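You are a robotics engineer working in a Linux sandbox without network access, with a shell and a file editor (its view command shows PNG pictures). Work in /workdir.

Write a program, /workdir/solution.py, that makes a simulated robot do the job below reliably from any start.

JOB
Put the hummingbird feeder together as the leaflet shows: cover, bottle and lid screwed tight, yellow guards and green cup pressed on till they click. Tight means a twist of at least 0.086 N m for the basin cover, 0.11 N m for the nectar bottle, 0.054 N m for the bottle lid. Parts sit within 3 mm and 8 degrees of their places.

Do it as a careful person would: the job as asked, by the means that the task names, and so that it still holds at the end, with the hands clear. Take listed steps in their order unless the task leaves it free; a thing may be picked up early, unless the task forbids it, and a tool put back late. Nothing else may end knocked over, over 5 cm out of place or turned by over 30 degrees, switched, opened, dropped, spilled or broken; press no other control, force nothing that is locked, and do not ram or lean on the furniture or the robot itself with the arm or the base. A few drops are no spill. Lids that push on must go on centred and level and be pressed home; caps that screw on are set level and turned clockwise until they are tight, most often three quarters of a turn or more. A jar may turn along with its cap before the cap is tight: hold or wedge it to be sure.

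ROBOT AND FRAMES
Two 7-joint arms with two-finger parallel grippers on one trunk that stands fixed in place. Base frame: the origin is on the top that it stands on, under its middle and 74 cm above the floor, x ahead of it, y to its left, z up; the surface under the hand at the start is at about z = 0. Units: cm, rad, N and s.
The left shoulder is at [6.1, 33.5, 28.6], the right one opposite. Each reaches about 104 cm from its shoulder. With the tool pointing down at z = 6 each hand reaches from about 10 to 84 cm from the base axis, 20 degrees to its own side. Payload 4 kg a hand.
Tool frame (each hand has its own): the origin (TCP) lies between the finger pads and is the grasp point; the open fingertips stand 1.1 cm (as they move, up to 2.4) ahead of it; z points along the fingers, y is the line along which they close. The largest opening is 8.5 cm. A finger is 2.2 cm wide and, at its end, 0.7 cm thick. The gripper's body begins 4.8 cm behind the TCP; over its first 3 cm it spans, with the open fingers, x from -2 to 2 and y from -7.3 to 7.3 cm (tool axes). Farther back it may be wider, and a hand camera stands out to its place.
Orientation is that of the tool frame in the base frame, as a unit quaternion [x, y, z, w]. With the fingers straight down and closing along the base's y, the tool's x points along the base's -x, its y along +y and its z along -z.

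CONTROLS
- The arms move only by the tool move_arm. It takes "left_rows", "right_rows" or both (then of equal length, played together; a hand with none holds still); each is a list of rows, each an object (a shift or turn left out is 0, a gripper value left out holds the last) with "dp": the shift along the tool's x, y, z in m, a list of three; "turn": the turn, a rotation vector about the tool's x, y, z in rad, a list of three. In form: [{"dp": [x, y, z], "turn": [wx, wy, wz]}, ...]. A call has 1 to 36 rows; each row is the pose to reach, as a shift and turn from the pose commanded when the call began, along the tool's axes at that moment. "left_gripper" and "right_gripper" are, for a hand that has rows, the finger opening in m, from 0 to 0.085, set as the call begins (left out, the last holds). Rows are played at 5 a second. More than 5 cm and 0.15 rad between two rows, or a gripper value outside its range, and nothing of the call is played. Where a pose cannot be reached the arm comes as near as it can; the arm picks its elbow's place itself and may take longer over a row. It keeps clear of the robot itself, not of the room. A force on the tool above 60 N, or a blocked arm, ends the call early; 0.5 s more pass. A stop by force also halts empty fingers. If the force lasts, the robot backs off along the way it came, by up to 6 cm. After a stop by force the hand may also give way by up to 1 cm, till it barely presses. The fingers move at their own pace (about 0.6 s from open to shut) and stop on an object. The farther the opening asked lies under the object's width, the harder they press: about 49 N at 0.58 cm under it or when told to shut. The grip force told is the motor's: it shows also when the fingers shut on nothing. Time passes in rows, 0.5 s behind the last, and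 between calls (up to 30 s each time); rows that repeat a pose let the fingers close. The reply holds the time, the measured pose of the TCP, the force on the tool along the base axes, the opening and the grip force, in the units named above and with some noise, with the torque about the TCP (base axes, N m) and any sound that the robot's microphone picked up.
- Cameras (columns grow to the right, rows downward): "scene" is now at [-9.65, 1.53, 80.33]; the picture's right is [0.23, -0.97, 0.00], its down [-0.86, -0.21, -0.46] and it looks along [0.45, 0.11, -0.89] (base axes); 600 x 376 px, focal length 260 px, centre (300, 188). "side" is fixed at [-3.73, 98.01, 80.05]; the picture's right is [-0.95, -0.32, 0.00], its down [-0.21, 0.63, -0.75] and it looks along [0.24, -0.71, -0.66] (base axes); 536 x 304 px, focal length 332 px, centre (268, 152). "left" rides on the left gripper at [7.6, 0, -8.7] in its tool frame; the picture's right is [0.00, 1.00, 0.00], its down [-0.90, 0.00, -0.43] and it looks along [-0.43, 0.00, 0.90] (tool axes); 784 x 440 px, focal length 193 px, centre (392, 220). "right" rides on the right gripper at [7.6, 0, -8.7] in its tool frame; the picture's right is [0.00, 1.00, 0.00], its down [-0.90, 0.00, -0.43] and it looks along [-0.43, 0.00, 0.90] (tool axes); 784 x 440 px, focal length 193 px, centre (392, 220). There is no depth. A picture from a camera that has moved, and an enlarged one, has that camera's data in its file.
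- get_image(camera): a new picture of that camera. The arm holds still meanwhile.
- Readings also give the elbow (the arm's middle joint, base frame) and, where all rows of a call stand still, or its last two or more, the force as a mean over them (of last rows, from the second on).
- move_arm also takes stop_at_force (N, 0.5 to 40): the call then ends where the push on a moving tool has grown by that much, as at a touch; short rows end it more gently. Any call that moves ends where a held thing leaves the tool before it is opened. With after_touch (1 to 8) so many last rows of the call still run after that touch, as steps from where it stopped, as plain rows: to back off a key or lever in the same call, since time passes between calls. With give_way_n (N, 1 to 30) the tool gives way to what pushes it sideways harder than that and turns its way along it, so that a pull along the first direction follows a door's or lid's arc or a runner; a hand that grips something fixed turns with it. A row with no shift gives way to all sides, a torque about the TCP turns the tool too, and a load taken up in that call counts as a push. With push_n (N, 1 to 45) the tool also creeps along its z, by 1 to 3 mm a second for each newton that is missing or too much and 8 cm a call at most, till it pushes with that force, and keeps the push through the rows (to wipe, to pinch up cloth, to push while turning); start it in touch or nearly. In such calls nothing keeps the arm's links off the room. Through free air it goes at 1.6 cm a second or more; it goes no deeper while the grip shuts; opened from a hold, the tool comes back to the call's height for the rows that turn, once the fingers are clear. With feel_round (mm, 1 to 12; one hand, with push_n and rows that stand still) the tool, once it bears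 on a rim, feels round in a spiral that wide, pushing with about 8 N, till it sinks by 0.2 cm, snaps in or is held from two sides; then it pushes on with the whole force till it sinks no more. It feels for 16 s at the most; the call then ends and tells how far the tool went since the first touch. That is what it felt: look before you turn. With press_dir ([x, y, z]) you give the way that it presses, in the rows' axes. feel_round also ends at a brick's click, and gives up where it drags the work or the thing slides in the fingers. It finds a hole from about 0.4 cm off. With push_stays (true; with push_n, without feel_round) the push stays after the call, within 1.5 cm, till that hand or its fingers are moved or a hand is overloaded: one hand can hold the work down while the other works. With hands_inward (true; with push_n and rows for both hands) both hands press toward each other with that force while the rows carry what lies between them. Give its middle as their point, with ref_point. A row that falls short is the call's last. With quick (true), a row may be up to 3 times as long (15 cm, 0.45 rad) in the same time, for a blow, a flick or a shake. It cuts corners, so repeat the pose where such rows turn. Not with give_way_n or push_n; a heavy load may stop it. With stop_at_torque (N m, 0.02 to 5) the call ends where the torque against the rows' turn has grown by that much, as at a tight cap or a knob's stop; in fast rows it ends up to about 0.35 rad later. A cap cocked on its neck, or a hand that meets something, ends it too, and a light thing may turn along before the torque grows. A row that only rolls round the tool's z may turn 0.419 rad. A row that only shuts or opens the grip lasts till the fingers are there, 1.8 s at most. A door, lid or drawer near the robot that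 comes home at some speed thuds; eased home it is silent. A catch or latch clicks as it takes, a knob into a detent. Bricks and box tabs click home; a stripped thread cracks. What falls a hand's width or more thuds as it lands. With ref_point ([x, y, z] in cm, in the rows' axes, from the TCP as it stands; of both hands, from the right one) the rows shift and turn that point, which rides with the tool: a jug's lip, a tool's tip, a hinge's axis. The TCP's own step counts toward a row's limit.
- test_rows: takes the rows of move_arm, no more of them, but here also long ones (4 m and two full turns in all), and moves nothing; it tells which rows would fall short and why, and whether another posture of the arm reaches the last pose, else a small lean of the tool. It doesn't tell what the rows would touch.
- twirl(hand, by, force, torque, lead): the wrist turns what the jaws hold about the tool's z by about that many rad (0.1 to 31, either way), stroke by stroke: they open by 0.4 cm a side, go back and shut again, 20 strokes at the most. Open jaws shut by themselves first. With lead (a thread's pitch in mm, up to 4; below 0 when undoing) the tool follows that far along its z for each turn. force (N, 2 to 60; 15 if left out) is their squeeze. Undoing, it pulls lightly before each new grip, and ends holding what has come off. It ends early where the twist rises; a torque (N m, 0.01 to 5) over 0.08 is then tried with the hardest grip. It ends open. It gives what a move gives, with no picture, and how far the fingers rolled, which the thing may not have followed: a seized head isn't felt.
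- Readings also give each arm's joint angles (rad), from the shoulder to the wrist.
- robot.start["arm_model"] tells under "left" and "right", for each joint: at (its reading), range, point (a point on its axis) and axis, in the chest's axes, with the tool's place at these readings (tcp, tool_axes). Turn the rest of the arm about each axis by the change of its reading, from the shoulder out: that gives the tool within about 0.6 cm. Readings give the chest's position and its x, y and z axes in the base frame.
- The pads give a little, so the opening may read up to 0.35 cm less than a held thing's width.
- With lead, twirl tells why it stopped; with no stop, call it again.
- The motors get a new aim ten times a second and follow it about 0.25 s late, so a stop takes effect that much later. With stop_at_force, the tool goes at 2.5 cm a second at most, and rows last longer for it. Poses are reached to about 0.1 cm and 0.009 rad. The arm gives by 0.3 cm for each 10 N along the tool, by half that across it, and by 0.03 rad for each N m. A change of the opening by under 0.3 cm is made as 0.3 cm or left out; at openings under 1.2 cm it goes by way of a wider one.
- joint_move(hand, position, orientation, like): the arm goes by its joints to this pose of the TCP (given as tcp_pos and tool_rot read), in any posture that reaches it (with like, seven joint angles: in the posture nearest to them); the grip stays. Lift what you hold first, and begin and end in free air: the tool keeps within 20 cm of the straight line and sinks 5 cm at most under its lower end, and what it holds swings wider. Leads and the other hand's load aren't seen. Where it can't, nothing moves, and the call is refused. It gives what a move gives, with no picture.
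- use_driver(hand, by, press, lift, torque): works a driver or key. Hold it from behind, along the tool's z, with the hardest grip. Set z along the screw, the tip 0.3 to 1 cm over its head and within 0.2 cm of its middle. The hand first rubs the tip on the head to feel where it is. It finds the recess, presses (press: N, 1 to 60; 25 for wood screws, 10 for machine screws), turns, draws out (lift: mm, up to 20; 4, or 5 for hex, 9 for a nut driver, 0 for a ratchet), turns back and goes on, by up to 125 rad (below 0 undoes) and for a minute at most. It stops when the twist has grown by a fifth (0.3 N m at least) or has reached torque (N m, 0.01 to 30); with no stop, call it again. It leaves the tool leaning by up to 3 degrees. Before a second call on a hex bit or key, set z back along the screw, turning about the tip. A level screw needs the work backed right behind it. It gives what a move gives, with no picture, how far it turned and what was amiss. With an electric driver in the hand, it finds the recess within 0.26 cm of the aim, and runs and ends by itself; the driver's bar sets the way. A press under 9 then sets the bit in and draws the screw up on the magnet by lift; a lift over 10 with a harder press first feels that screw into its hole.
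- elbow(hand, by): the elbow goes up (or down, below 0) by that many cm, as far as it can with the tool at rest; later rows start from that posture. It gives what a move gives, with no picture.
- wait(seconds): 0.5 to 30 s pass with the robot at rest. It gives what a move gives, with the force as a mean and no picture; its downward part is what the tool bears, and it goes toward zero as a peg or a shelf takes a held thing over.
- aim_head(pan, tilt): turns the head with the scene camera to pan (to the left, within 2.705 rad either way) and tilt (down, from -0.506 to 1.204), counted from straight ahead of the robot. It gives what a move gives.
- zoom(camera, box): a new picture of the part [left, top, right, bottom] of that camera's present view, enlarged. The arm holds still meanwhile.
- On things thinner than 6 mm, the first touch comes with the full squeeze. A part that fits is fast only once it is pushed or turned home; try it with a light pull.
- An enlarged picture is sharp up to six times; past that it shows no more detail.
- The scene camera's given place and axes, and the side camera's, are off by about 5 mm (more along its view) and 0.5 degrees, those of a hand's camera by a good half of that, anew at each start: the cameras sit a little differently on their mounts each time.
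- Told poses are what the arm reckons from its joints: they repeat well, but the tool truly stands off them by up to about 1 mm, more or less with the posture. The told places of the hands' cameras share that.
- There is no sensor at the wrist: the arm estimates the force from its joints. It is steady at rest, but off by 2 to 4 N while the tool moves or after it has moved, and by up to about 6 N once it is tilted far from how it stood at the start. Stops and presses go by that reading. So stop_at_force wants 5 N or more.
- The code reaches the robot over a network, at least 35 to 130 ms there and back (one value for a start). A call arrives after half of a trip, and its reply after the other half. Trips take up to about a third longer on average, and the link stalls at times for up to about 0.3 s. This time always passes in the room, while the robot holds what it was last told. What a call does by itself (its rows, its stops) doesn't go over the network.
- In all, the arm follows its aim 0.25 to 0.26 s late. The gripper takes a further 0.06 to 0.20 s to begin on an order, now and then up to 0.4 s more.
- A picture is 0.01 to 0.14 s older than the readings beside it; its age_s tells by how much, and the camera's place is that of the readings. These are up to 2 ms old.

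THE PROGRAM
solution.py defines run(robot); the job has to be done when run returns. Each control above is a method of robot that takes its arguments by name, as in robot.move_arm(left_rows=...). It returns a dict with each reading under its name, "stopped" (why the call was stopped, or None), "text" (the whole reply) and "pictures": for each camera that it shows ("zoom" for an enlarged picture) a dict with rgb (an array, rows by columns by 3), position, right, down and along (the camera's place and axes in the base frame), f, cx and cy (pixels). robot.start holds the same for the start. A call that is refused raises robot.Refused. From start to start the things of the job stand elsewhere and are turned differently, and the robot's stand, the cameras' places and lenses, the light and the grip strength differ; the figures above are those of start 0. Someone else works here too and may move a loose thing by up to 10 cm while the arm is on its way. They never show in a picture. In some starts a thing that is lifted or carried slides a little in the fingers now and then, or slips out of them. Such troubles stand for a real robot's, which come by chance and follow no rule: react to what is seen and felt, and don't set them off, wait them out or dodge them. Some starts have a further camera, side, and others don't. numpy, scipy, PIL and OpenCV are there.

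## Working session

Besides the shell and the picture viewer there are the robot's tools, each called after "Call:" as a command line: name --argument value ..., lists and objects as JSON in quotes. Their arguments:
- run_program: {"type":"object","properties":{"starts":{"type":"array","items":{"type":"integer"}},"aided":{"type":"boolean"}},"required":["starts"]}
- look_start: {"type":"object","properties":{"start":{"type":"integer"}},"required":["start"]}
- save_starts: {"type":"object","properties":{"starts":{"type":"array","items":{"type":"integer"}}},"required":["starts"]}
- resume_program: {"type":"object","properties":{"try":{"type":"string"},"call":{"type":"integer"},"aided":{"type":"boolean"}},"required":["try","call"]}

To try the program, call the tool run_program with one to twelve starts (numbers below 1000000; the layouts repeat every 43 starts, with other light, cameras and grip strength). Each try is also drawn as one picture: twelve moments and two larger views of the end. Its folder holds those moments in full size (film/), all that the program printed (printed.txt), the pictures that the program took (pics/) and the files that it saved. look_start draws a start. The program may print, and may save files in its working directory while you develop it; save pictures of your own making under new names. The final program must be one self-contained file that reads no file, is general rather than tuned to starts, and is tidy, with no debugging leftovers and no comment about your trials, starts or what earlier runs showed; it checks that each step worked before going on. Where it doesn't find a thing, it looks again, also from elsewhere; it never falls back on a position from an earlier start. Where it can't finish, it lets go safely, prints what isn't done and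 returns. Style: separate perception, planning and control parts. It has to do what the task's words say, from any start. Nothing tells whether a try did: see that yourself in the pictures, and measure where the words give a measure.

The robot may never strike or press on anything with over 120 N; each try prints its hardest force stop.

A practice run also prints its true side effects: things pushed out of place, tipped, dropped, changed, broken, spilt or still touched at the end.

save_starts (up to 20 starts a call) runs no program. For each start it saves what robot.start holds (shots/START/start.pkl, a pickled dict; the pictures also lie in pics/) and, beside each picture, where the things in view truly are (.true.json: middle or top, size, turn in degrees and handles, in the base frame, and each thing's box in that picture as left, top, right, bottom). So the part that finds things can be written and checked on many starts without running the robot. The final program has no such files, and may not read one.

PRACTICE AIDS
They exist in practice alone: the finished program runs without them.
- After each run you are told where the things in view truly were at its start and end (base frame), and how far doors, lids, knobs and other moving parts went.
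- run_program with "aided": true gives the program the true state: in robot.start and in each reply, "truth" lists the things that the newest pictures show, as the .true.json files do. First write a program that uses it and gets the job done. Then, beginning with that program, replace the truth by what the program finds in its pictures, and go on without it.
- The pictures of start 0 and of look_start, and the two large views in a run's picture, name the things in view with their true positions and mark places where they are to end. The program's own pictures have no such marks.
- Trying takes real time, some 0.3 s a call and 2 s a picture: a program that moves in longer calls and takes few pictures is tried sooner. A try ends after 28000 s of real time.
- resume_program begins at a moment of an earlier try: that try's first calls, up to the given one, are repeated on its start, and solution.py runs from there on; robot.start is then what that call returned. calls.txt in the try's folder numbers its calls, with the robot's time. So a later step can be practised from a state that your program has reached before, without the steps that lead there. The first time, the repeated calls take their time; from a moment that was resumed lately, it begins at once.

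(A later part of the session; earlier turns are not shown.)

```bash
cd /workdir && cat src/30*.py
```

```text
# ======================================================================================
# Perception: finding parts and fitting their outlines in single pictures
# ======================================================================================

def excess(a, b):
    return (a - b) / (a + b + 16)


# For each tone: how it follows from red, green and blue, and the step that counts as an edge.
TONES = {
    "red": (lambda r, g, b: excess(r, g), 0.14),
    "yellow": (lambda r, g, b: (np.minimum(r, g) - b) / (np.maximum(r, b) + 30), 0.13),
    "green": (lambda r, g, b: np.tanh(5 * excess(g, np.maximum(r, b)).clip(-0.08)), 0.2),
    "wood": (lambda r, g, b: excess(r, b), 0.08),
    "white": (lambda r, g, b: np.log(np.minimum(g, b) + 30), 0.12),
    "dark": (lambda r, g, b: -np.log(r + 30), 0.2),
    "pale": (lambda r, g, b: np.log(b + 30), 0.03),
    "tint": (lambda r, g, b: excess(g + b, 2 * r), 0.012),
    "gleam": (lambda r, g, b: np.log(r + 30), 0.06),
    "shade": (lambda r, g, b: np.log(r + 30), 0.04),
}
# Outlines that only the light draws: their lack proves nothing. A shade may fall either way.
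LIGHT_TONES = ("gleam", "shade")


class View:
    """A picture with its camera, and with the regions in which something is known to be in the way."""

    def __init__(self, picture):
        self.rgb = cv2.GaussianBlur(np.float32(picture["rgb"]), (0, 0), 0.6)
        self.place = np.array(picture["position"], float)
        self.axes = np.column_stack([picture["right"], picture["down"], picture["along"]])
        self.focal = picture["f"]
        self.centre = np.array([picture["cx"], picture["cy"]]) - 0.5
        self.clear = np.ones(self.rgb.shape[:2], np.uint8)
        self.tones = {}

    def moved(self, pose):
        self.place, self.axes = pose[:3, :3] @ self.place + pose[:3, 3], pose[:3, :3] @ self.axes
        return self

    def without(self, things, margin=0.0, above=-np.inf):
        """The same view with some more things in the way, as far as their pieces reach above a level."""
        other = copy(self)
        other.clear, other.tones = self.clear.copy(), dict(self.tones)
        for thing in things:
            hulls = [hull for hull in thing.kind.hulls if apply(thing.pose, hull)[:, 2].max() > above]
            other.hide(hulls, thing.pose, margin)
        return other

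    def depth(self, points):
        return (points - self.place) @ self.axes[:, 2]

    def project(self, points):
        local = (points - self.place) @ self.axes
        return self.centre + self.focal * local[..., :2] / np.maximum(local[..., 2:], 1e-3)

    def pixel_size(self, point):
        return max(self.depth(point), 1.0) / self.focal

    def sample(self, tone, pixels):
        if tone not in self.tones:
            self.tones[tone] = TONES[tone][0](*cv2.split(self.rgb))
        return self.read(self.tones[tone], pixels, cv2.INTER_LINEAR, cv2.BORDER_REPLICATE)

    def shows(self, pixels):
        return self.read(self.clear, pixels, cv2.INTER_NEAREST, cv2.BORDER_CONSTANT) > 0

    @staticmethod
    def read(image, pixels, interpolation, border):
        grid = np.float32(np.clip(pixels, -100, 1e4)).reshape(len(pixels), -1, 2)
        if not grid.size:
            return np.zeros(pixels.shape[:-1])
        return cv2.remap(image, grid, None, interpolation, borderMode=border).reshape(pixels.shape[:-1])

    def paint(self, mask, pieces, pose):
        """Fills the silhouettes of convex pieces into a mask and returns their corners in turn."""
        rims = []
        for piece in pieces:
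            points = apply(pose, piece)
            points = points[self.depth(points) > 0.5]
            if len(points) > 2:
                pixels = np.float32(self.project(points))
                order = cv2.convexHull(pixels, returnPoints=False)[:, 0]
                corners = pixels[order]
                if np.abs(corners).max() > 2 * max(mask.shape):
                    frame = np.float32([(-1, -1), (1, -1), (1, 1), (-1, 1)]) * max(mask.shape)
                    corners = cv2.intersectConvexConvex(corners, frame)[1]
                if corners is not None:
                    cv2.fillConvexPoly(mask, np.int32(np.round(corners * 8)), 1, shift=3)
                rims.append(points[order])
        return rims

    def hide(self, pieces, pose=np.eye(4), margin=0.0):
        """Marks the pieces as being in the way, with a margin in rad around them."""
        mask = np.zeros_like(self.clear)
        self.paint(mask, pieces, pose)
        self.clear[cv2.dilate(mask, np.ones((1 + 2 * int(margin * self.focal),) * 2)) > 0] = 0

    def outline(self, pieces, pose, alike=()):
        """Points in plain view on the joint silhouette of the pieces, their outward normals in the picture,
        and the number of points on all of it. It has no edge where it meets pieces that look alike."""
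        mask = np.zeros_like(self.clear)
        self.paint(mask, alike, pose)
        rims = self.paint(mask, pieces, pose)
        if not rims:
            return np.zeros((0, 3)), np.zeros((0, 2)), 100
        starts, ends = np.vstack(rims), np.vstack([np.roll(rim, -1, 0) for rim in rims])
        sides = self.project(ends) - self.project(starts)
        run = np.append(0, np.cumsum(norm(sides)))
        count = int(np.clip(run[-1], 12, 110 + 8 * len(pieces)))
        side, part = np.divmod(np.interp((np.arange(count) + 0.5) / count * run[-1], run, np.arange(len(run))), 1)
        side = np.minimum(side.astype(int), len(sides) - 1)
        points = starts[side] + part[:, None] * (ends - starts)[side]
        normals = unit(sides[side, ::-1] * [1, -1])
        pixels = self.project(points)
        outer = self.read(mask, pixels + 1.6 * normals, cv2.INTER_NEAREST, cv2.BORDER_CONSTANT) == 0
        seen = outer & self.shows(pixels + 3 * normals) & self.shows(pixels - 3 * normals)
        return points[seen], normals[seen], max(outer.sum(), 1)

    def share_seen(self, thing):
        points, _, size = self.outline(thing.kind.pieces, thing.pose)
        return len(points) / size

    def steps(self, tone, pixels, normals, gap):
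        """How sharply the tone falls along the normals, in units of the step that counts as an edge.
        Pale glass is lighter than its ground, or darker and tinted."""
        def fall(name):
            return (self.sample(name, pixels - gap * normals) - self.sample(name, pixels + gap * normals)) / TONES[name][1]

        if tone == "pale":
            return np.maximum(fall(tone), 1.2 * fall("tint") - 0.5 * fall(tone))
        return np.abs(fall(tone)) if tone == "shade" else fall(tone)

    def edges(self, tone, points, normals, reach):
        """The offset in pixels to the best edge within reach of each point, and its strength."""
        offsets = np.linspace(-reach, reach, 25)
        spacing = offsets[1] - offsets[0]
        pixels = self.project(points)[:, None] + offsets[:, None] * normals[:, None]
        steps = self.steps(tone, pixels, normals[:, None], max(1.4, spacing)) * self.shows(pixels)
        best = np.argmax(steps * (1 - 0.6 * (offsets / reach) ** 2), axis=1)
        strength = steps[np.arange(len(best)), best]
        near = np.abs(offsets - offsets[best, None]) <= max(2.5, 1.5 * spacing)
        weights = np.maximum(steps - 0.5 * strength[:, None], 1e-6) * near
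        return weights @ offsets / weights.sum(axis=1), strength


@dataclass
class Fit:
    """A fitted pose; for each layer, its tone, the number of points on its outline, the share
    of them in view, the share of those on an edge and how exactly they lie on it."""
    pose: np.ndarray
    tones: list
    sizes: np.ndarray
    seen: np.ndarray
    support: np.ndarray
    exactness: np.ndarray

    @property
    def likeness(self):
        """A stricter score, for telling apart the ways in which a part may lie."""
        weights = np.sqrt(self.sizes) * self.seen * [tone not in LIGHT_TONES for tone in self.tones]
        return float(weights @ self.exactness / max(weights.sum(), 8))

    def score(self, enough):
        """How well the picture bears the fit out, if that share of the first outline is enough to see."""
        shown = np.minimum(1, self.seen / enough)
        weights = np.minimum(self.sizes, 100) * shown + 1e-6
        telling = [tone not in LIGHT_TONES for tone in self.tones]
        return float(shown[0] * max(np.average(self.support, weights=weights * chosen) for chosen in (telling, 1)))


def screens(view, layers, pose, pieces, tone):
    """The other pieces in front of which a layer shows no edge: those of its tone, glass that hides it,
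    and all of them if it is a dark mark on an end that is turned away."""
    eye, level = apply(inverse(pose), view.place)[0], pieces[0][0, 2]
    away = tone == "dark" and unit(eye - level * UP)[2] * (1 if level else -1) < 0.25
    return [piece for other, others in layers if others is not pieces for piece in others
            if away or other == tone != "dark" or (other, tone) == ("pale", "red") and eye[2] > piece[:, 2].min()]


def fit_outline(views, layers, pose, frame, spread, reach):
    """Moves a model until its outlines lie on the edges in one or more pictures.

    spread: how far it is expected to be off, along and about the frame's axes; 0 holds it fast.
    reach: how far from the outline an edge is sought at first.
    """
    free = np.flatnonzero(spread)
    prior = np.diag(1 / np.asarray(spread, float)[free] ** 2)
    outlines = [(view, view.pixel_size(frame[:3, 3]), *layer) for view in views for layer in layers]
    fine = max(0.13, *[2.5 * pixel for _, pixel, _, _ in outlines])
    nudges = [frame @ shift(*d[:3]) @ turn(*d[3:]) @ inverse(frame) for d in 1e-3 * np.eye(6)[free]]
    change, result = np.zeros(6), pose
    for span in [*np.geomspace(max(reach, fine), fine, 4), fine]:
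        slopes, misses, weights = [], [], []
        sizes, seen, support, exactness = np.zeros((4, len(outlines)))
        for i, (view, pixel, tone, pieces) in enumerate(outlines):
            points, normals, sizes[i] = view.outline(pieces, result, screens(view, layers, result, pieces, tone))
            if not len(points):
                continue
            offsets, strength = view.edges(tone, points, normals, span / pixel)
            off = np.where(strength > 1, np.abs(offsets) * pixel / fine, np.inf)
            seen[i], support[i], exactness[i] = len(points) / sizes[i], np.mean(off < 0.65), np.mean(np.exp(-8 * off ** 2))
            moves = [view.project(apply(nudge, points)) - view.project(points) for nudge in nudges]
            slopes.append(1e3 * pixel * np.einsum("kni,ni->nk", moves, normals))
            misses.append(offsets * pixel)
            weights.append(np.clip(strength - 0.5, 0, 1.5) * 12 / max(sizes[i], 40))
        if not slopes:
            break
        slopes, misses, weights = np.vstack(slopes), np.hstack(misses), np.hstack(weights)
        step = np.zeros(len(free))
        for scale in span * np.array([1.0, 0.5, 0.3, 0.25]):
            trust = weights / (1 + ((misses - slopes @ step) / scale) ** 2) ** 2 / (0.3 * span) ** 2
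            step = np.linalg.solve(slopes.T * trust @ slopes + prior, slopes.T * trust @ misses - prior @ change[free])
        change[free] += step
        result = frame @ shift(*change[:3]) @ turn(*change[3:]) @ inverse(frame) @ pose
    return Fit(result, [tone for _, _, tone, _ in outlines], sizes, seen, support, exactness)


def outline_match(view, layers, pose, gap):
    """A quick, tolerant measure of how well the outlines lie on edges."""
    total = 0.0
    for tone, pieces in layers:
        points, normals, _ = view.outline(pieces, pose)
        if len(points):
            steps = view.steps(tone, view.project(points), normals, max(1.5, gap / view.pixel_size(points[0])))
            total += np.tanh(steps / 3).sum() / max(len(points), 10)
    return total


def blob_response(view, kind, height, middle, radius):
    """A grid on the level at that height, and how strongly each of its points shows the kind's blob."""
    _, inner, outer = kind.blob
    tone = kind.colour
    cell = float(np.clip(outer[0] / 10, 0.2, 0.4))
    level = level_grid(np.arange(-radius - outer[1], radius + outer[1], cell), np.append(middle[:2], height))
    pixels = view.project(level)
    shown = np.float32(view.shows(pixels) & (view.depth(level) > 1))
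    values = np.float32(view.sample(tone, pixels)) * shown
    span = np.arange(-np.ceil(outer[1] / cell), np.ceil(outer[1] / cell) + 1) * cell
    distance = np.hypot(*np.meshgrid(span, span))
    means, valid = [], norm(level[..., :2] - middle[:2]) <= radius
    for low, high in (inner, outer):
        kernel = np.float32((distance >= low) & (distance <= high))
        share = cv2.filter2D(shown, -1, kernel / kernel.sum())
        means.append(cv2.filter2D(values, -1, kernel / kernel.sum()) / np.maximum(share, 0.05))
        valid &= share > 0.2
    return level, np.float32((means[0] - means[1]) * valid / TONES[tone][1])


def glass_response(view, middle, radius):
    """A grid on the table, and how strongly the sides and the far rim of a bottle show that stands at each point."""
    level = level_grid(np.arange(-radius, radius, 0.4), middle * (1, 1, 0))
    angles = azimuth(level - view.place)[..., None] + np.r_[[-1] * 4, -0.8:0.8:6j, [1] * 4] * np.pi / 2
    outward = np.stack([np.cos(angles), np.sin(angles), 0 * angles], -1)
    points = level[..., None, :] + BOTTLE.radius * outward + np.r_[4:11.5:4j, [BOTTLE.height] * 6, 4:11.5:4j][:, None] * UP
    pixels = view.project(points)
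    steps = view.steps("pale", pixels, view.project(points + outward) - pixels, 0.25) * view.shows(pixels)
    return level, np.float32(1.5 * np.tanh(steps / 2).mean(axis=-1))


def peaks(grid, response):
    """The points of a grid at which a response is strong and stronger than round about, best first."""
    chosen = (response > 0.7) & (response >= cv2.dilate(response, np.ones((9, 9))))
    return grid[chosen][np.argsort(-response[chosen])]


def spot_raised_blobs(views, kind, middle, radius, heights):
    """Likely places of a kind's blob at any of the heights, on which all views agree; best first."""
    grids, responses = [], []
    for height in heights:
        levels, each = zip(*[blob_response(view, kind, height, middle, radius) for view in views])
        grids.append(levels[0])
        responses.append(0.8 * np.min(each, axis=0) + 0.2 * np.max(each, axis=0))
    best = np.argmax(responses, axis=0)
    return peaks(np.take_along_axis(np.array(grids), best[None, ..., None], 0)[0], np.max(responses, axis=0))


def best_of(things):
    return max(things, key=lambda thing: thing.score)


def fit_resting(view, kind, pose, reach, rise=0.0):
    """Fits a part that rests on a level surface; its score tells how well the picture bears it out."""
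    turns = 0.3 if kind.period or tilt_of(pose) > 0.3 else 0.0
    frame = shift(*Thing(kind, pose).middle)
    fit = fit_outline([view], kind.layers, pose, frame, (5, 5, rise, 0, 0, turns), reach)
    return Thing(kind, fit.pose, fit.score(0.5))


def fit_held(view, kind, tool, grasp, opening, slide=0.06):
    """Fits a part between the fingers; grasp is the tool's pose in the part's frame, as far as known,
    and slide is how far the part may be off along the fingers."""
    layers, pose = [*kind.layers, *kind.details], tool @ inverse(grasp)
    if kind is SEAL:
        squeeze = inverse(pose) @ tool @ np.diag([1, opening / (2 * kind.radius), 1, 1]) @ inverse(tool) @ pose
        layers = [(tone, [apply(squeeze, piece) for piece in pieces]) for tone, pieces in layers]
    size = max(kind.radius, kind.height / 2)
    spread = (0.3, 0.04, slide, 0.003 * size, 0.008 * size, 0.02 * bool(kind.period))
    fit = fit_outline([view], layers, pose, tool @ shift(z=tip_reach(opening) - 0.6), spread, 0.5 + slide / 2)
    return Thing(kind, fit.pose, fit.score(0.25))


def fit_pads(view, tool, opening):
    """How far the fingers show off the tool's pose, in the tool frame; None if they don't show clearly."""
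    pose = tool
    for reach in (0.8, 0.3):
        fit = fit_outline([view], [("dark", pad_linings(opening))], pose, tool, (0.5, 0.5, 0.5, 0, 0, 0), reach)
        pose = fit.pose
    return (inverse(tool) @ pose)[:3, 3] if fit.support[0] > 0.8 else None


def fit_any_turn(view, kind, spot, tilt, height, yaw=0.0):
    """Fits a resting part that has its blob near the spot and may be turned any way from the yaw."""
    lying = tilt > 0.3
    if kind.period and not lying:
        pose = standing(spot, yaw, height)
        spot = fit_outline([view], kind.layers[:1], pose, pose, (5, 5, 0, 0, 0, 0), 0.8).pose[:3, 3]
    turns = np.arange(0, 2 * np.pi, 0.2) if lying else np.arange(0, kind.period + 0.01, 0.07) - kind.period / 2
    poses = [standing(spot, yaw + by, height) @ shift(x=-kind.blob[0] * np.sin(tilt)) @ turn(y=tilt) for by in turns]
    layers = kind.layers if lying else [*kind.layers[1:], *kind.marks] or kind.layers
    matches = [outline_match(view, layers, pose, 0.5 if lying else 0.15) for pose in poses]
    poses = [poses[i] for i in np.argsort(matches)[-3 if lying else -1:]]
    if kind is BLOCK:
        return best_of(fit_resting(view, kind, poses[0] @ turn(z=by), 0.8) for by in (0, np.pi / 2))
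    return best_of(fit_resting(view, kind, pose, 0.8 if lying or not kind.period else 0.35) for pose in poses)


def detect(view, kind, middle, radius, allowed, yaw=0.0):
    """Parts of a kind that may rest within a circle, at spots that are allowed, best first."""
    found = []
    for tilt, height in kind.rests:
        level = height + kind.blob[0] * np.cos(tilt)
        responses = [blob_response(view, kind, level, middle, radius)]
        if kind is BOTTLE:
            responses += [blob_response(view, kind, level + 1.5, middle, radius) if tilt else glass_response(view, middle, radius)]
        for spots in [peaks(*response) for response in responses]:
            found += [fit_any_turn(view, kind, spot, tilt, height, yaw) for spot in spots[allowed(spots)][:2 * kind.count + 2]]
    return sorted(found, key=lambda thing: -thing.score)


def attitudes(kind):
    """Rotations that point a kind's axis all ways in which it may come to lie, the closer the larger it is."""
    step = float(np.clip(1 / max(kind.radius, kind.height / 2), 0.14, 0.52))
    most = 0.6 if kind.radius > 6 else np.pi / 2 if kind.two_sided else np.pi
    return [turn(z=yaw) @ turn(y=tilt) for tilt in np.linspace(0, most, 1 + round(most / step))
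            for yaw in np.linspace(0, 2 * np.pi, max(1, round(2 * np.pi * np.sin(tilt) / step)), endpoint=False)]


def fit_astray(views, kind, spot):
    """Fits a part that has its blob near the spot and may lie any way, in views from different sides."""
    def best_matches(poses, gap, count):
        matches = [sum(outline_match(view, kind.looks(pose, False), pose, gap) for view in views) for pose in poses]
        return [poses[i] for i in np.argsort(matches)[::-1][:count]]

    def fit(pose, reach):
        spread = (1, 1, 1, 0.5, 0.5, 0.3 * bool(kind.period))
        return fit_outline(views, kind.looks(pose), pose, pose @ shift(z=kind.blob[0]), spread, reach)

    size = min(kind.radius / 2, 1.2)
    poses = [shift(*spot) @ attitude @ shift(z=-kind.blob[0]) for attitude in attitudes(kind)]
    if kind.height > 3:
        # The blob of a tall part tells its height poorly, so it is also tried right on the table.
        poses += [shift(z=-apply(pose, kind.surface)[:, 2].min()) @ pose for pose in poses]
    fits = sorted((fit(pose, size) for pose in best_matches(poses, size / 2, 46 if kind.radius < 1 else 12)),
                  key=lambda found: -found.likeness)[:3]
    turns = [turn(z=by) for by in np.arange(0, kind.period + 0.01, 0.07)]
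    found = max((fit(best_matches([first.pose @ by for by in turns], 0.15, 1)[0], 0.3) for first in fits),
                key=lambda found: found.likeness)
    return Thing(kind, found.pose, found.likeness)


def lies_as_thought(view, thing):
    """Whether a close view shows a thing where it is thought to be, and with the same end up."""
    fit = fit_outline([view], thing.kind.looks(thing.pose), thing.pose, thing.pose, (1, 1, 0, 0, 0, 0), 0.5)
    return norm(fit.pose[:3, 3] - thing.place) < 0.5 and fit.likeness > (0.3 if thing.examined else 0.72)


def weigh(views, guess):
    """The guess as refitted in the view that bears it out best, scored by how much all views speak for it."""
    fits = [best_of(fit_resting(view, guess.kind, guess.pose, reach) for reach in (0.8, 2.0))
            for view in views if view.share_seen(guess) > 0.5]
    best = best_of(fits) if fits else guess
    return Thing(guess.kind, best.pose, sum(max(thing.score - 0.55, -0.25) for thing in fits))


def leaflet_match(view, places, yaw):
    """How much the view shows a light rectangle with red print on it, if the leaflet stands at those places."""
    steps, margin = np.linspace(0.06, 0.94, 7), 0.035
    corner, sides = LEAFLET_FACE[0], [LEAFLET_FACE[1] - LEAFLET_FACE[0], LEAFLET_RISE]

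    def pixels(spots, at):
        return view.project(at[:, None] + apply(turn(z=yaw), corner + np.array(spots) @ sides))

    inside, outside = (pixels([spot for t in steps for spot in ((t, d), (t, 1 - d), (d, t), (1 - d, t))], places)
                       for d in (margin, -margin))
    fall = np.tanh(4 * (view.sample("white", inside) - view.sample("white", outside)))
    match = (fall * view.shows(inside) * view.shows(outside)).mean(axis=1)
    likely = np.flatnonzero(match > 0.1)
    if len(likely):
        red = view.sample("red", pixels([(u, v) for u in steps for v in steps], places[likely]))
        printed = np.mean(red > np.median(red, axis=1, keepdims=True) + 0.1, axis=1)
        match[likely] *= np.clip(printed / 0.06, 0.3, 1)
    normal = np.cross(*sides) @ turn(z=yaw)[:3, :3].T
    return match * ((places - view.place) @ normal > 0)


def find_leaflet(views, reach):
    """The pose of the leaflet that all views together bear out best, or None."""
    places = level_grid(np.arange(-reach, reach, 1.5), 0).reshape(-1, 3)
    places = places[(norm(places) < reach) & (places[:, 0] > -reach / 4)]
    yaws = np.arange(0, 2 * np.pi, np.pi / 36)
    matches = np.array([sum(leaflet_match(view, places, yaw) for view in views) for yaw in yaws])
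    if matches.max() < 0.6:
        return None
    row, column = np.unravel_index(np.argmax(matches), matches.shape)
    pose = standing(places[column], yaws[row])
    fits = [fit_outline([view], [("white", [LEAFLET_FACE])], pose, pose, (1, 1, 0, 0, 0, 0.05), 1.5) for view in views]
    return max(fits, key=lambda fit: fit.score(1)).pose


def edge_field(view, level):
    """The colour edges on a grid of points, as complex numbers whose angle is twice that of their normal."""
    pixels = view.project(level)
    tones = [cv2.GaussianBlur(gain * view.sample(tone, pixels), (0, 0), 1) for tone, gain in (("white", 1), ("wood", 5))]
    field = sum((along_x + 1j * along_y) ** 2 for along_y, along_x in map(np.gradient, tones))
    shown = cv2.erode(np.uint8(view.shows(pixels) & (view.depth(level) > 1)), np.ones((5, 5)))
    return field / (np.abs(field) + 0.02 ** 2) * shown


def find_table(views, leaflet):
    """The pose of the table under the robot and the leaflet, with edges along its rim and none inside; or None."""
    half = int(norm(TABLE_HALVES)) + 2
    level = level_grid(np.arange(-2.0 * half, 2 * half + 1), 0)
    field = sum(edge_field(view, level) for view in views)
    offsets = level[half:-half, half:-half]
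    carried = np.vstack([np.zeros(3), apply(leaflet, LEAFLET_FOOT[:2])])
    best, pose = 0.4 * 4 * TABLE_HALVES.sum(), None
    for yaw in yaw_of(leaflet) + np.radians(np.arange(-45, 45, 0.5)):
        axes = turn(z=yaw)[:3, :2]
        beyond = np.abs(offsets @ axes) - TABLE_HALVES
        rim = beyond.max(axis=-1)
        kernel = (np.maximum(1 - np.abs(rim), 0) - (np.abs(rim + 5) < 2) / 8) * np.sign(beyond @ (1, -1))
        match = cv2.filter2D(np.real(field * np.exp(-2j * yaw)), -1, kernel)[half:-half, half:-half]
        match *= np.all(np.abs((carried - offsets[..., None, :]) @ axes) < TABLE_HALVES, axis=(-1, -2))
        if match.max() > best:
            best, pose = match.max(), standing(offsets.reshape(-1, 3)[match.argmax()], yaw)
    return pose
```

```bash
cd /workdir && cat src/35*.py
```

```text
# ======================================================================================
# Perception: what lies where on the table
# ======================================================================================

WEAK_SCORE, FAIR_SCORE, GOOD_SCORE, SURE_SCORE = 0.35, 0.45, 0.62, 0.75
ARM_REACH, WALL_GAP = 112.0, 1.5


class Scene:
    """The things found so far. Those in mounted make up the feeder, basin first."""

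    def __init__(self, shoulders):
        self.shoulders = shoulders
        self.things, self.mounted = [], []
        self.held = None
        self.leaflet, self.table = None, None
        self.refuted = []

    def loose(self, kind):
        return [t for t in self.things if t.kind is kind and t not in self.mounted and t is not self.held]

    def fitted(self, kind):
        return [t for t in self.mounted if t.kind is kind]

    def missing(self):
        return [kind for kind in KINDS if sum(t.kind is kind for t in self.things) < kind.count]

    def obstacles(self):
        return [t for t in self.things if t is not self.held]

    def refute(self, thing):
        """Forgets a thing; the like of it will need more proof at that place."""
        self.things = [t for t in self.things if t is not thing]
        self.refuted.append(thing)

    def find_furniture(self, views):
        """Finds the leaflet and the table, and tells whether it did."""
        if self.leaflet is None:
            self.leaflet = find_leaflet(views, ARM_REACH)
        if self.leaflet is not None:
            for view in views:
                self.hide_leaflet(view)
            self.table = find_table(views, self.leaflet)
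        return self.table is not None

    def outside(self, points):
        """How far points lie beyond the table's edges, seen from above."""
        return (np.abs(apply(inverse(self.table), points)[..., :2]) - TABLE_HALVES).max(axis=-1)

    def wall_distance(self, points):
        """A wall may rise just behind each edge of the table but the one that the leaflet faces."""
        if self.table is None:
            return np.full(points.shape[:-1], np.inf)
        x, y, _ = np.moveaxis(apply(inverse(self.table), points), -1, 0)
        return np.minimum(TABLE_HALVES[0] - x, TABLE_HALVES[1] - np.abs(y)) + WALL_GAP

    def leaflet_distance(self, points):
        if self.leaflet is None:
            return np.full(points.shape[:-1], np.inf)
        x, y, z = np.moveaxis(apply(inverse(self.leaflet), points), -1, 0)
        slope = unit(LEAFLET_RISE)
        profile = np.max([z * slope[0] - x * slope[2], z - LEAFLET_RISE[2], x - LEAFLET_DEPTH], axis=0)
        beside = np.abs(y) - LEAFLET_HALF_WIDTH
        return np.hypot(np.maximum(profile, 0), np.maximum(beside, 0)) + np.minimum(np.maximum(profile, beside), 0)

    def hide_leaflet(self, view):
        if self.leaflet is not None:
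            view.hide([np.vstack([LEAFLET_FACE, LEAFLET_FOOT])], self.leaflet, 0.015)

    def update(self, view, middle, radius, wanted=None):
        """Refits the loose things within a circle, and seeks those that are missing or have been moved;
        the wanted one even if little of its place shows. Returns the things that the view bears out."""
        view = view.without(self.mounted + [self.held] * bool(self.held), 0.015)
        borne_out, doubted = self.refit(view, middle, radius, wanted)
        return borne_out + self.seek(view, middle, radius + 8, doubted)

    def refit(self, view, middle, radius, wanted=None):
        """Refits the things that rest within a circle. Returns those borne out and those in doubt."""
        borne_out, doubted = [], []
        for thing in [t for kind in KINDS for t in self.loose(kind) if norm((t.middle - middle)[:2]) < radius]:
            if thing.astray:
                continue
            again = fit_resting(view, thing.kind, thing.pose, 0.6)
            if thing is wanted and again.score < SURE_SCORE:
                again = best_of([again, fit_resting(view, thing.kind, thing.pose, 2.0)])
            alone = all(t.kind is not thing.kind or t.floor_distance(again.middle) > 0 for t in borne_out)
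            if alone and again.score > (GOOD_SCORE if thing is wanted else SURE_SCORE):
                thing.pose = again.pose
                borne_out.append(thing)
            elif thing is wanted or view.share_seen(thing) > 0.8:
                doubted.append(thing)
        return borne_out, doubted

    def seek(self, view, middle, radius, doubted):
        """Seeks missing things, and doubted ones anew, within a circle. Returns those that it finds."""
        finds = []
        for kind in KINDS:
            if kind not in self.missing() and all(t.kind is not kind for t in doubted):
                continue
            for found in detect(view, kind, middle, radius, lambda spots: self.vacant(kind, spots, doubted)):
                former = min((t for t in doubted if t.kind is kind), default=None,
                             key=lambda t: norm(t.middle - found.middle))
                near = former and norm(former.middle - found.middle) < 3
                if found.score < (GOOD_SCORE if near else SURE_SCORE):
                    continue
                if not self.vacant(kind, found.middle[None], doubted)[0]:
                    continue
                if near or former and kind not in self.missing():
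                    doubted.remove(former)
                    former.move_to(found.pose)
                    former.examined = False
                    finds.append(former)
                elif kind in self.missing():
                    self.things.append(found)
                    finds.append(found)
        return finds

    def survey(self, fresh, older):
        """Takes stock of the loose things anew, the large ones first. What was known and what the fresh
        views suggest is weighed in all views, and the guesses best borne out are kept."""
        known = [t for kind in KINDS for t in self.loose(kind)]
        self.things = [t for t in self.things if t not in known]
        for kinds in [KINDS[:3]] + [(kind,) for kind in KINDS[3:]]:
            if not set(kinds) & set(self.missing()):
                continue
            in_the_way = [t for t in self.things if (t.kind, *kinds) != (BLOCK, SEAL)]
            views = [view.without(in_the_way, 0.004) for view in fresh + older]
            guesses = []
            for kind in [kind for kind in kinds if kind in self.missing()]:
                guesses += [(t, 0.3) for t in known if t.kind is kind]
                for view in views[:len(fresh)]:
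                    found = detect(view, kind, self.table[:3, 3], norm(TABLE_HALVES), lambda s: self.vacant(kind, s))
                    guesses += [(t, 0.0) for t in found if t.score > GOOD_SCORE]
            things = [weigh(views, guess) for guess, _ in guesses]
            for thing, (_, credit) in zip(things, guesses):
                thing.score += credit - 0.6 * sum(t.kind is thing.kind and norm(t.middle - thing.middle) < 2
                                                  for t in self.refuted)
            for thing in sorted(things, key=lambda t: -t.score):
                wanted = thing.score > 0.2 and thing.kind in self.missing()
                if wanted and self.vacant(thing.kind, thing.middle[None], (), 1)[0]:
                    self.things.append(thing)

    def likely_spots(self, views, kind, middle, radius):
        """Where two views from above suggest that a part of the kind has fallen; best first."""
        for view in views:
            self.refit(view.without(self.mounted, 0.015), middle, radius)
        views = [view.without(self.alike(kind), 0.006) for view in views]
        top = max([1.5] + [t.place[2] + t.kind.height for t in self.mounted if t.kind.radius > 6])
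        heights = np.arange(0.3, top + kind.blob[0] + 0.5, 0.4)
        spots = spot_raised_blobs(views, kind, middle, radius, heights)
        resting = [t for view in views for t in detect(view, kind, middle, radius, lambda s: self.vacant(kind, s))]
        if resting and best_of(resting).score > GOOD_SCORE:
            first = apply(best_of(resting).pose, kind.blob[0] * UP)
            spots = np.vstack([first, spots[norm((spots - first)[:, :2]) > 1]])
        return spots[self.outside(spots) < 0]

    def examine(self, views, kind, spot):
        """The part of the kind that two close views show near a spot, lying any way."""
        views = [view.without(self.alike(kind), 0.006).without(self.things, 0.004, spot[2] + 0.5) for view in views]
        found = fit_astray(views, kind, spot)
        found.come_to_rest()
        return found

    def alike(self, kind):
        return [t for t in self.things if t.kind.colour == kind.colour]

    def vacant(self, kind, spots, doubted=(), margin=0.0):
        """Whether a part of the kind could lie at the spots, by a margin away from the like of it."""
        free = (self.outside(spots) < 0) & (self.leaflet_distance(spots) > 0)
        for other in self.obstacles():
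            if other not in doubted and {kind, other.kind} != {SEAL, BLOCK}:
                free &= other.floor_distance(spots) > margin * (other.kind is kind)
        if kind is SEAL:
            blocks = [norm((spots - block.place)[:, :2]) < 2.5 for block in self.loose(BLOCK)]
            free &= np.any(blocks, axis=0) == (spots[:, 2] > 1)
        return free

    @property
    def site(self):
        """The feeder's middle, on the table's level."""
        return self.mounted[0].place * (1, 1, 0)

    @property
    def tower(self):
        """The parts that stand on the cover's neck and hide it."""
        return [t for t in self.mounted if t.kind in (BOTTLE, LID, MOAT)]

    def add_to_feeder(self, thing):
        seat = min(self.seats(thing.kind), key=lambda place: norm(place - thing.place))
        thing.pose = standing(seat, yaw_of(thing.pose), thing.kind.seat)
        self.mounted.append(thing)

    def ports(self):
        """The places of the four ports, on the table's level."""
        yaw = yaw_of(self.fitted(COVER)[0].pose)
        return [self.site + PORT_RADIUS * heading(yaw + i * np.pi / 2) for i in range(4)]

    def pegs(self):
        """What else may stand up from the feeder: its ports, and the moat while its place isn't known."""
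        pegs = [Thing(PEG, standing(place, z=COVER.seat)) for place in self.ports()] if self.fitted(COVER) else []
        if self.fitted(LID) and MOAT in self.missing():
            pegs.append(Thing(MOAT, standing(self.site, z=MOAT.seat)))
        return pegs

    def seats(self, kind):
        """The places on the feeder, on the table's level, that still lack a part of the kind."""
        places = self.ports() if kind.count > 1 else [self.site]
        return [p for p in places if all(norm((t.place - p)[:2]) > 1 for t in self.fitted(kind))]

    def fit_seated(self, view, thing):
        """Fits a part that has just been put on, at the height of its seat."""
        seat = min(self.seats(thing.kind), key=lambda place: norm(place - thing.place))
        if thing.kind is RING:
            return self.fit_ring(view, seat)
        return fit_resting(view, thing.kind, standing(seat, yaw_of(thing.pose), thing.kind.seat), 0.5)

    def seated(self, thing):
        """Whether a thing sits in one of the places that lack it."""
        off = min(norm((thing.place - place)[:2]) for place in self.seats(thing.kind))
        return off < 0.35 and abs(thing.place[2] - thing.kind.seat) < 0.3 and tilt_of(thing.pose) < 0.12

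    def feeder(self, period=COVER.period):
        """The foot of the feeder as far as it is put together, as one thing whose turn is sought within a period."""
        basin = self.mounted[0]
        if self.fitted(BOTTLE):
            return Thing(CLOSED_BASIN, basin.pose)
        if not self.fitted(COVER):
            return Thing(RINGED_BASIN if self.fitted(RING) else BASIN, basin.pose)
        pose = standing(self.site, yaw_of(self.fitted(COVER)[0].pose))
        rim, neck, ports = ([piece + COVER.seat * UP for piece in pieces] for _, pieces in COVER.layers)
        layers = [("red", rim + [HUB]), ("dark", neck)]
        covered = {kind: [any(norm((t.place - place)[:2]) < 1 for t in self.fitted(kind)) for place in self.ports()]
                   for kind in (FLOWER, GUARD)}
        pegs = [np.maximum(port, (-np.inf, -np.inf, GUARD.seat * flower))
                for port, flower, guard in zip(ports, covered[FLOWER], covered[GUARD]) if not guard]
        guards = repeated(GUARD.pieces[0] + (PORT_RADIUS, 0, GUARD.seat), 4)
        guards = [piece for piece, there in zip(guards, covered[GUARD]) if there]
        layers += [layer for layer in (("shade", pegs), ("yellow", guards)) if layer[1]]
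        petals = [apply(inverse(pose) @ flower.pose, piece) for flower in self.fitted(FLOWER) for piece in PETALS]
        return Thing(Kind("feeder", layers, COVER.solids, CLOSED_BASIN.blob, period=period, marks=(("white", petals),)), pose)

    def track_feeder(self, view, radius=14):
        """Refits the feeder, or seeks it within a radius if it has been moved. Tells whether it was found."""
        feeder = self.feeder()
        before = feeder.pose
        found = fit_any_turn(view, feeder.kind, feeder.place, 0, 0, yaw_of(before))
        if found.score < GOOD_SCORE:
            view, kind = view.without(self.loose(COVER)), self.feeder(2 * np.pi).kind
            found = best_of([found] + detect(view, kind, feeder.place, radius, lambda s: self.outside(s) < 0, yaw_of(before)))
        if found.score > WEAK_SCORE:
            self.carry_feeder(found.pose @ inverse(before))
        return found.score > WEAK_SCORE

    def track_top(self, view):
        """Refits the feeder by its topmost part, the bottle or the lid. Tells whether that shows."""
        top = self.mounted[-1]
        found = fit_resting(view, BOTTLE_MOUTH if top.kind is BOTTLE else top.kind, top.pose, 0.6)
        if found.score > FAIR_SCORE:
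            self.carry_feeder(shift(*found.place - top.place))
        return found.score > FAIR_SCORE

    def carry_feeder(self, motion):
        for thing in self.mounted:
            thing.pose = motion @ thing.pose

    def fit_ring(self, view, place):
        others = [t for t in self.mounted if t.kind not in (BASIN, RING, FLOWER, GUARD)]
        return fit_any_turn(view.without(others + [Thing(BASIN, self.mounted[0].pose)], 0.004), RING, place, 0, RING.seat)

    def track_ring(self, view):
        """Refits the perch ring round the basin. Tells by how much it has turned, or None if it doesn't show."""
        ring = self.fitted(RING)[0]
        found = self.fit_ring(view, ring.place)
        if found.score < 0.3:
            return None
        before = yaw_of(ring.pose)
        ring.move_to(found.pose)
        return wrap(yaw_of(ring.pose) - before)
```

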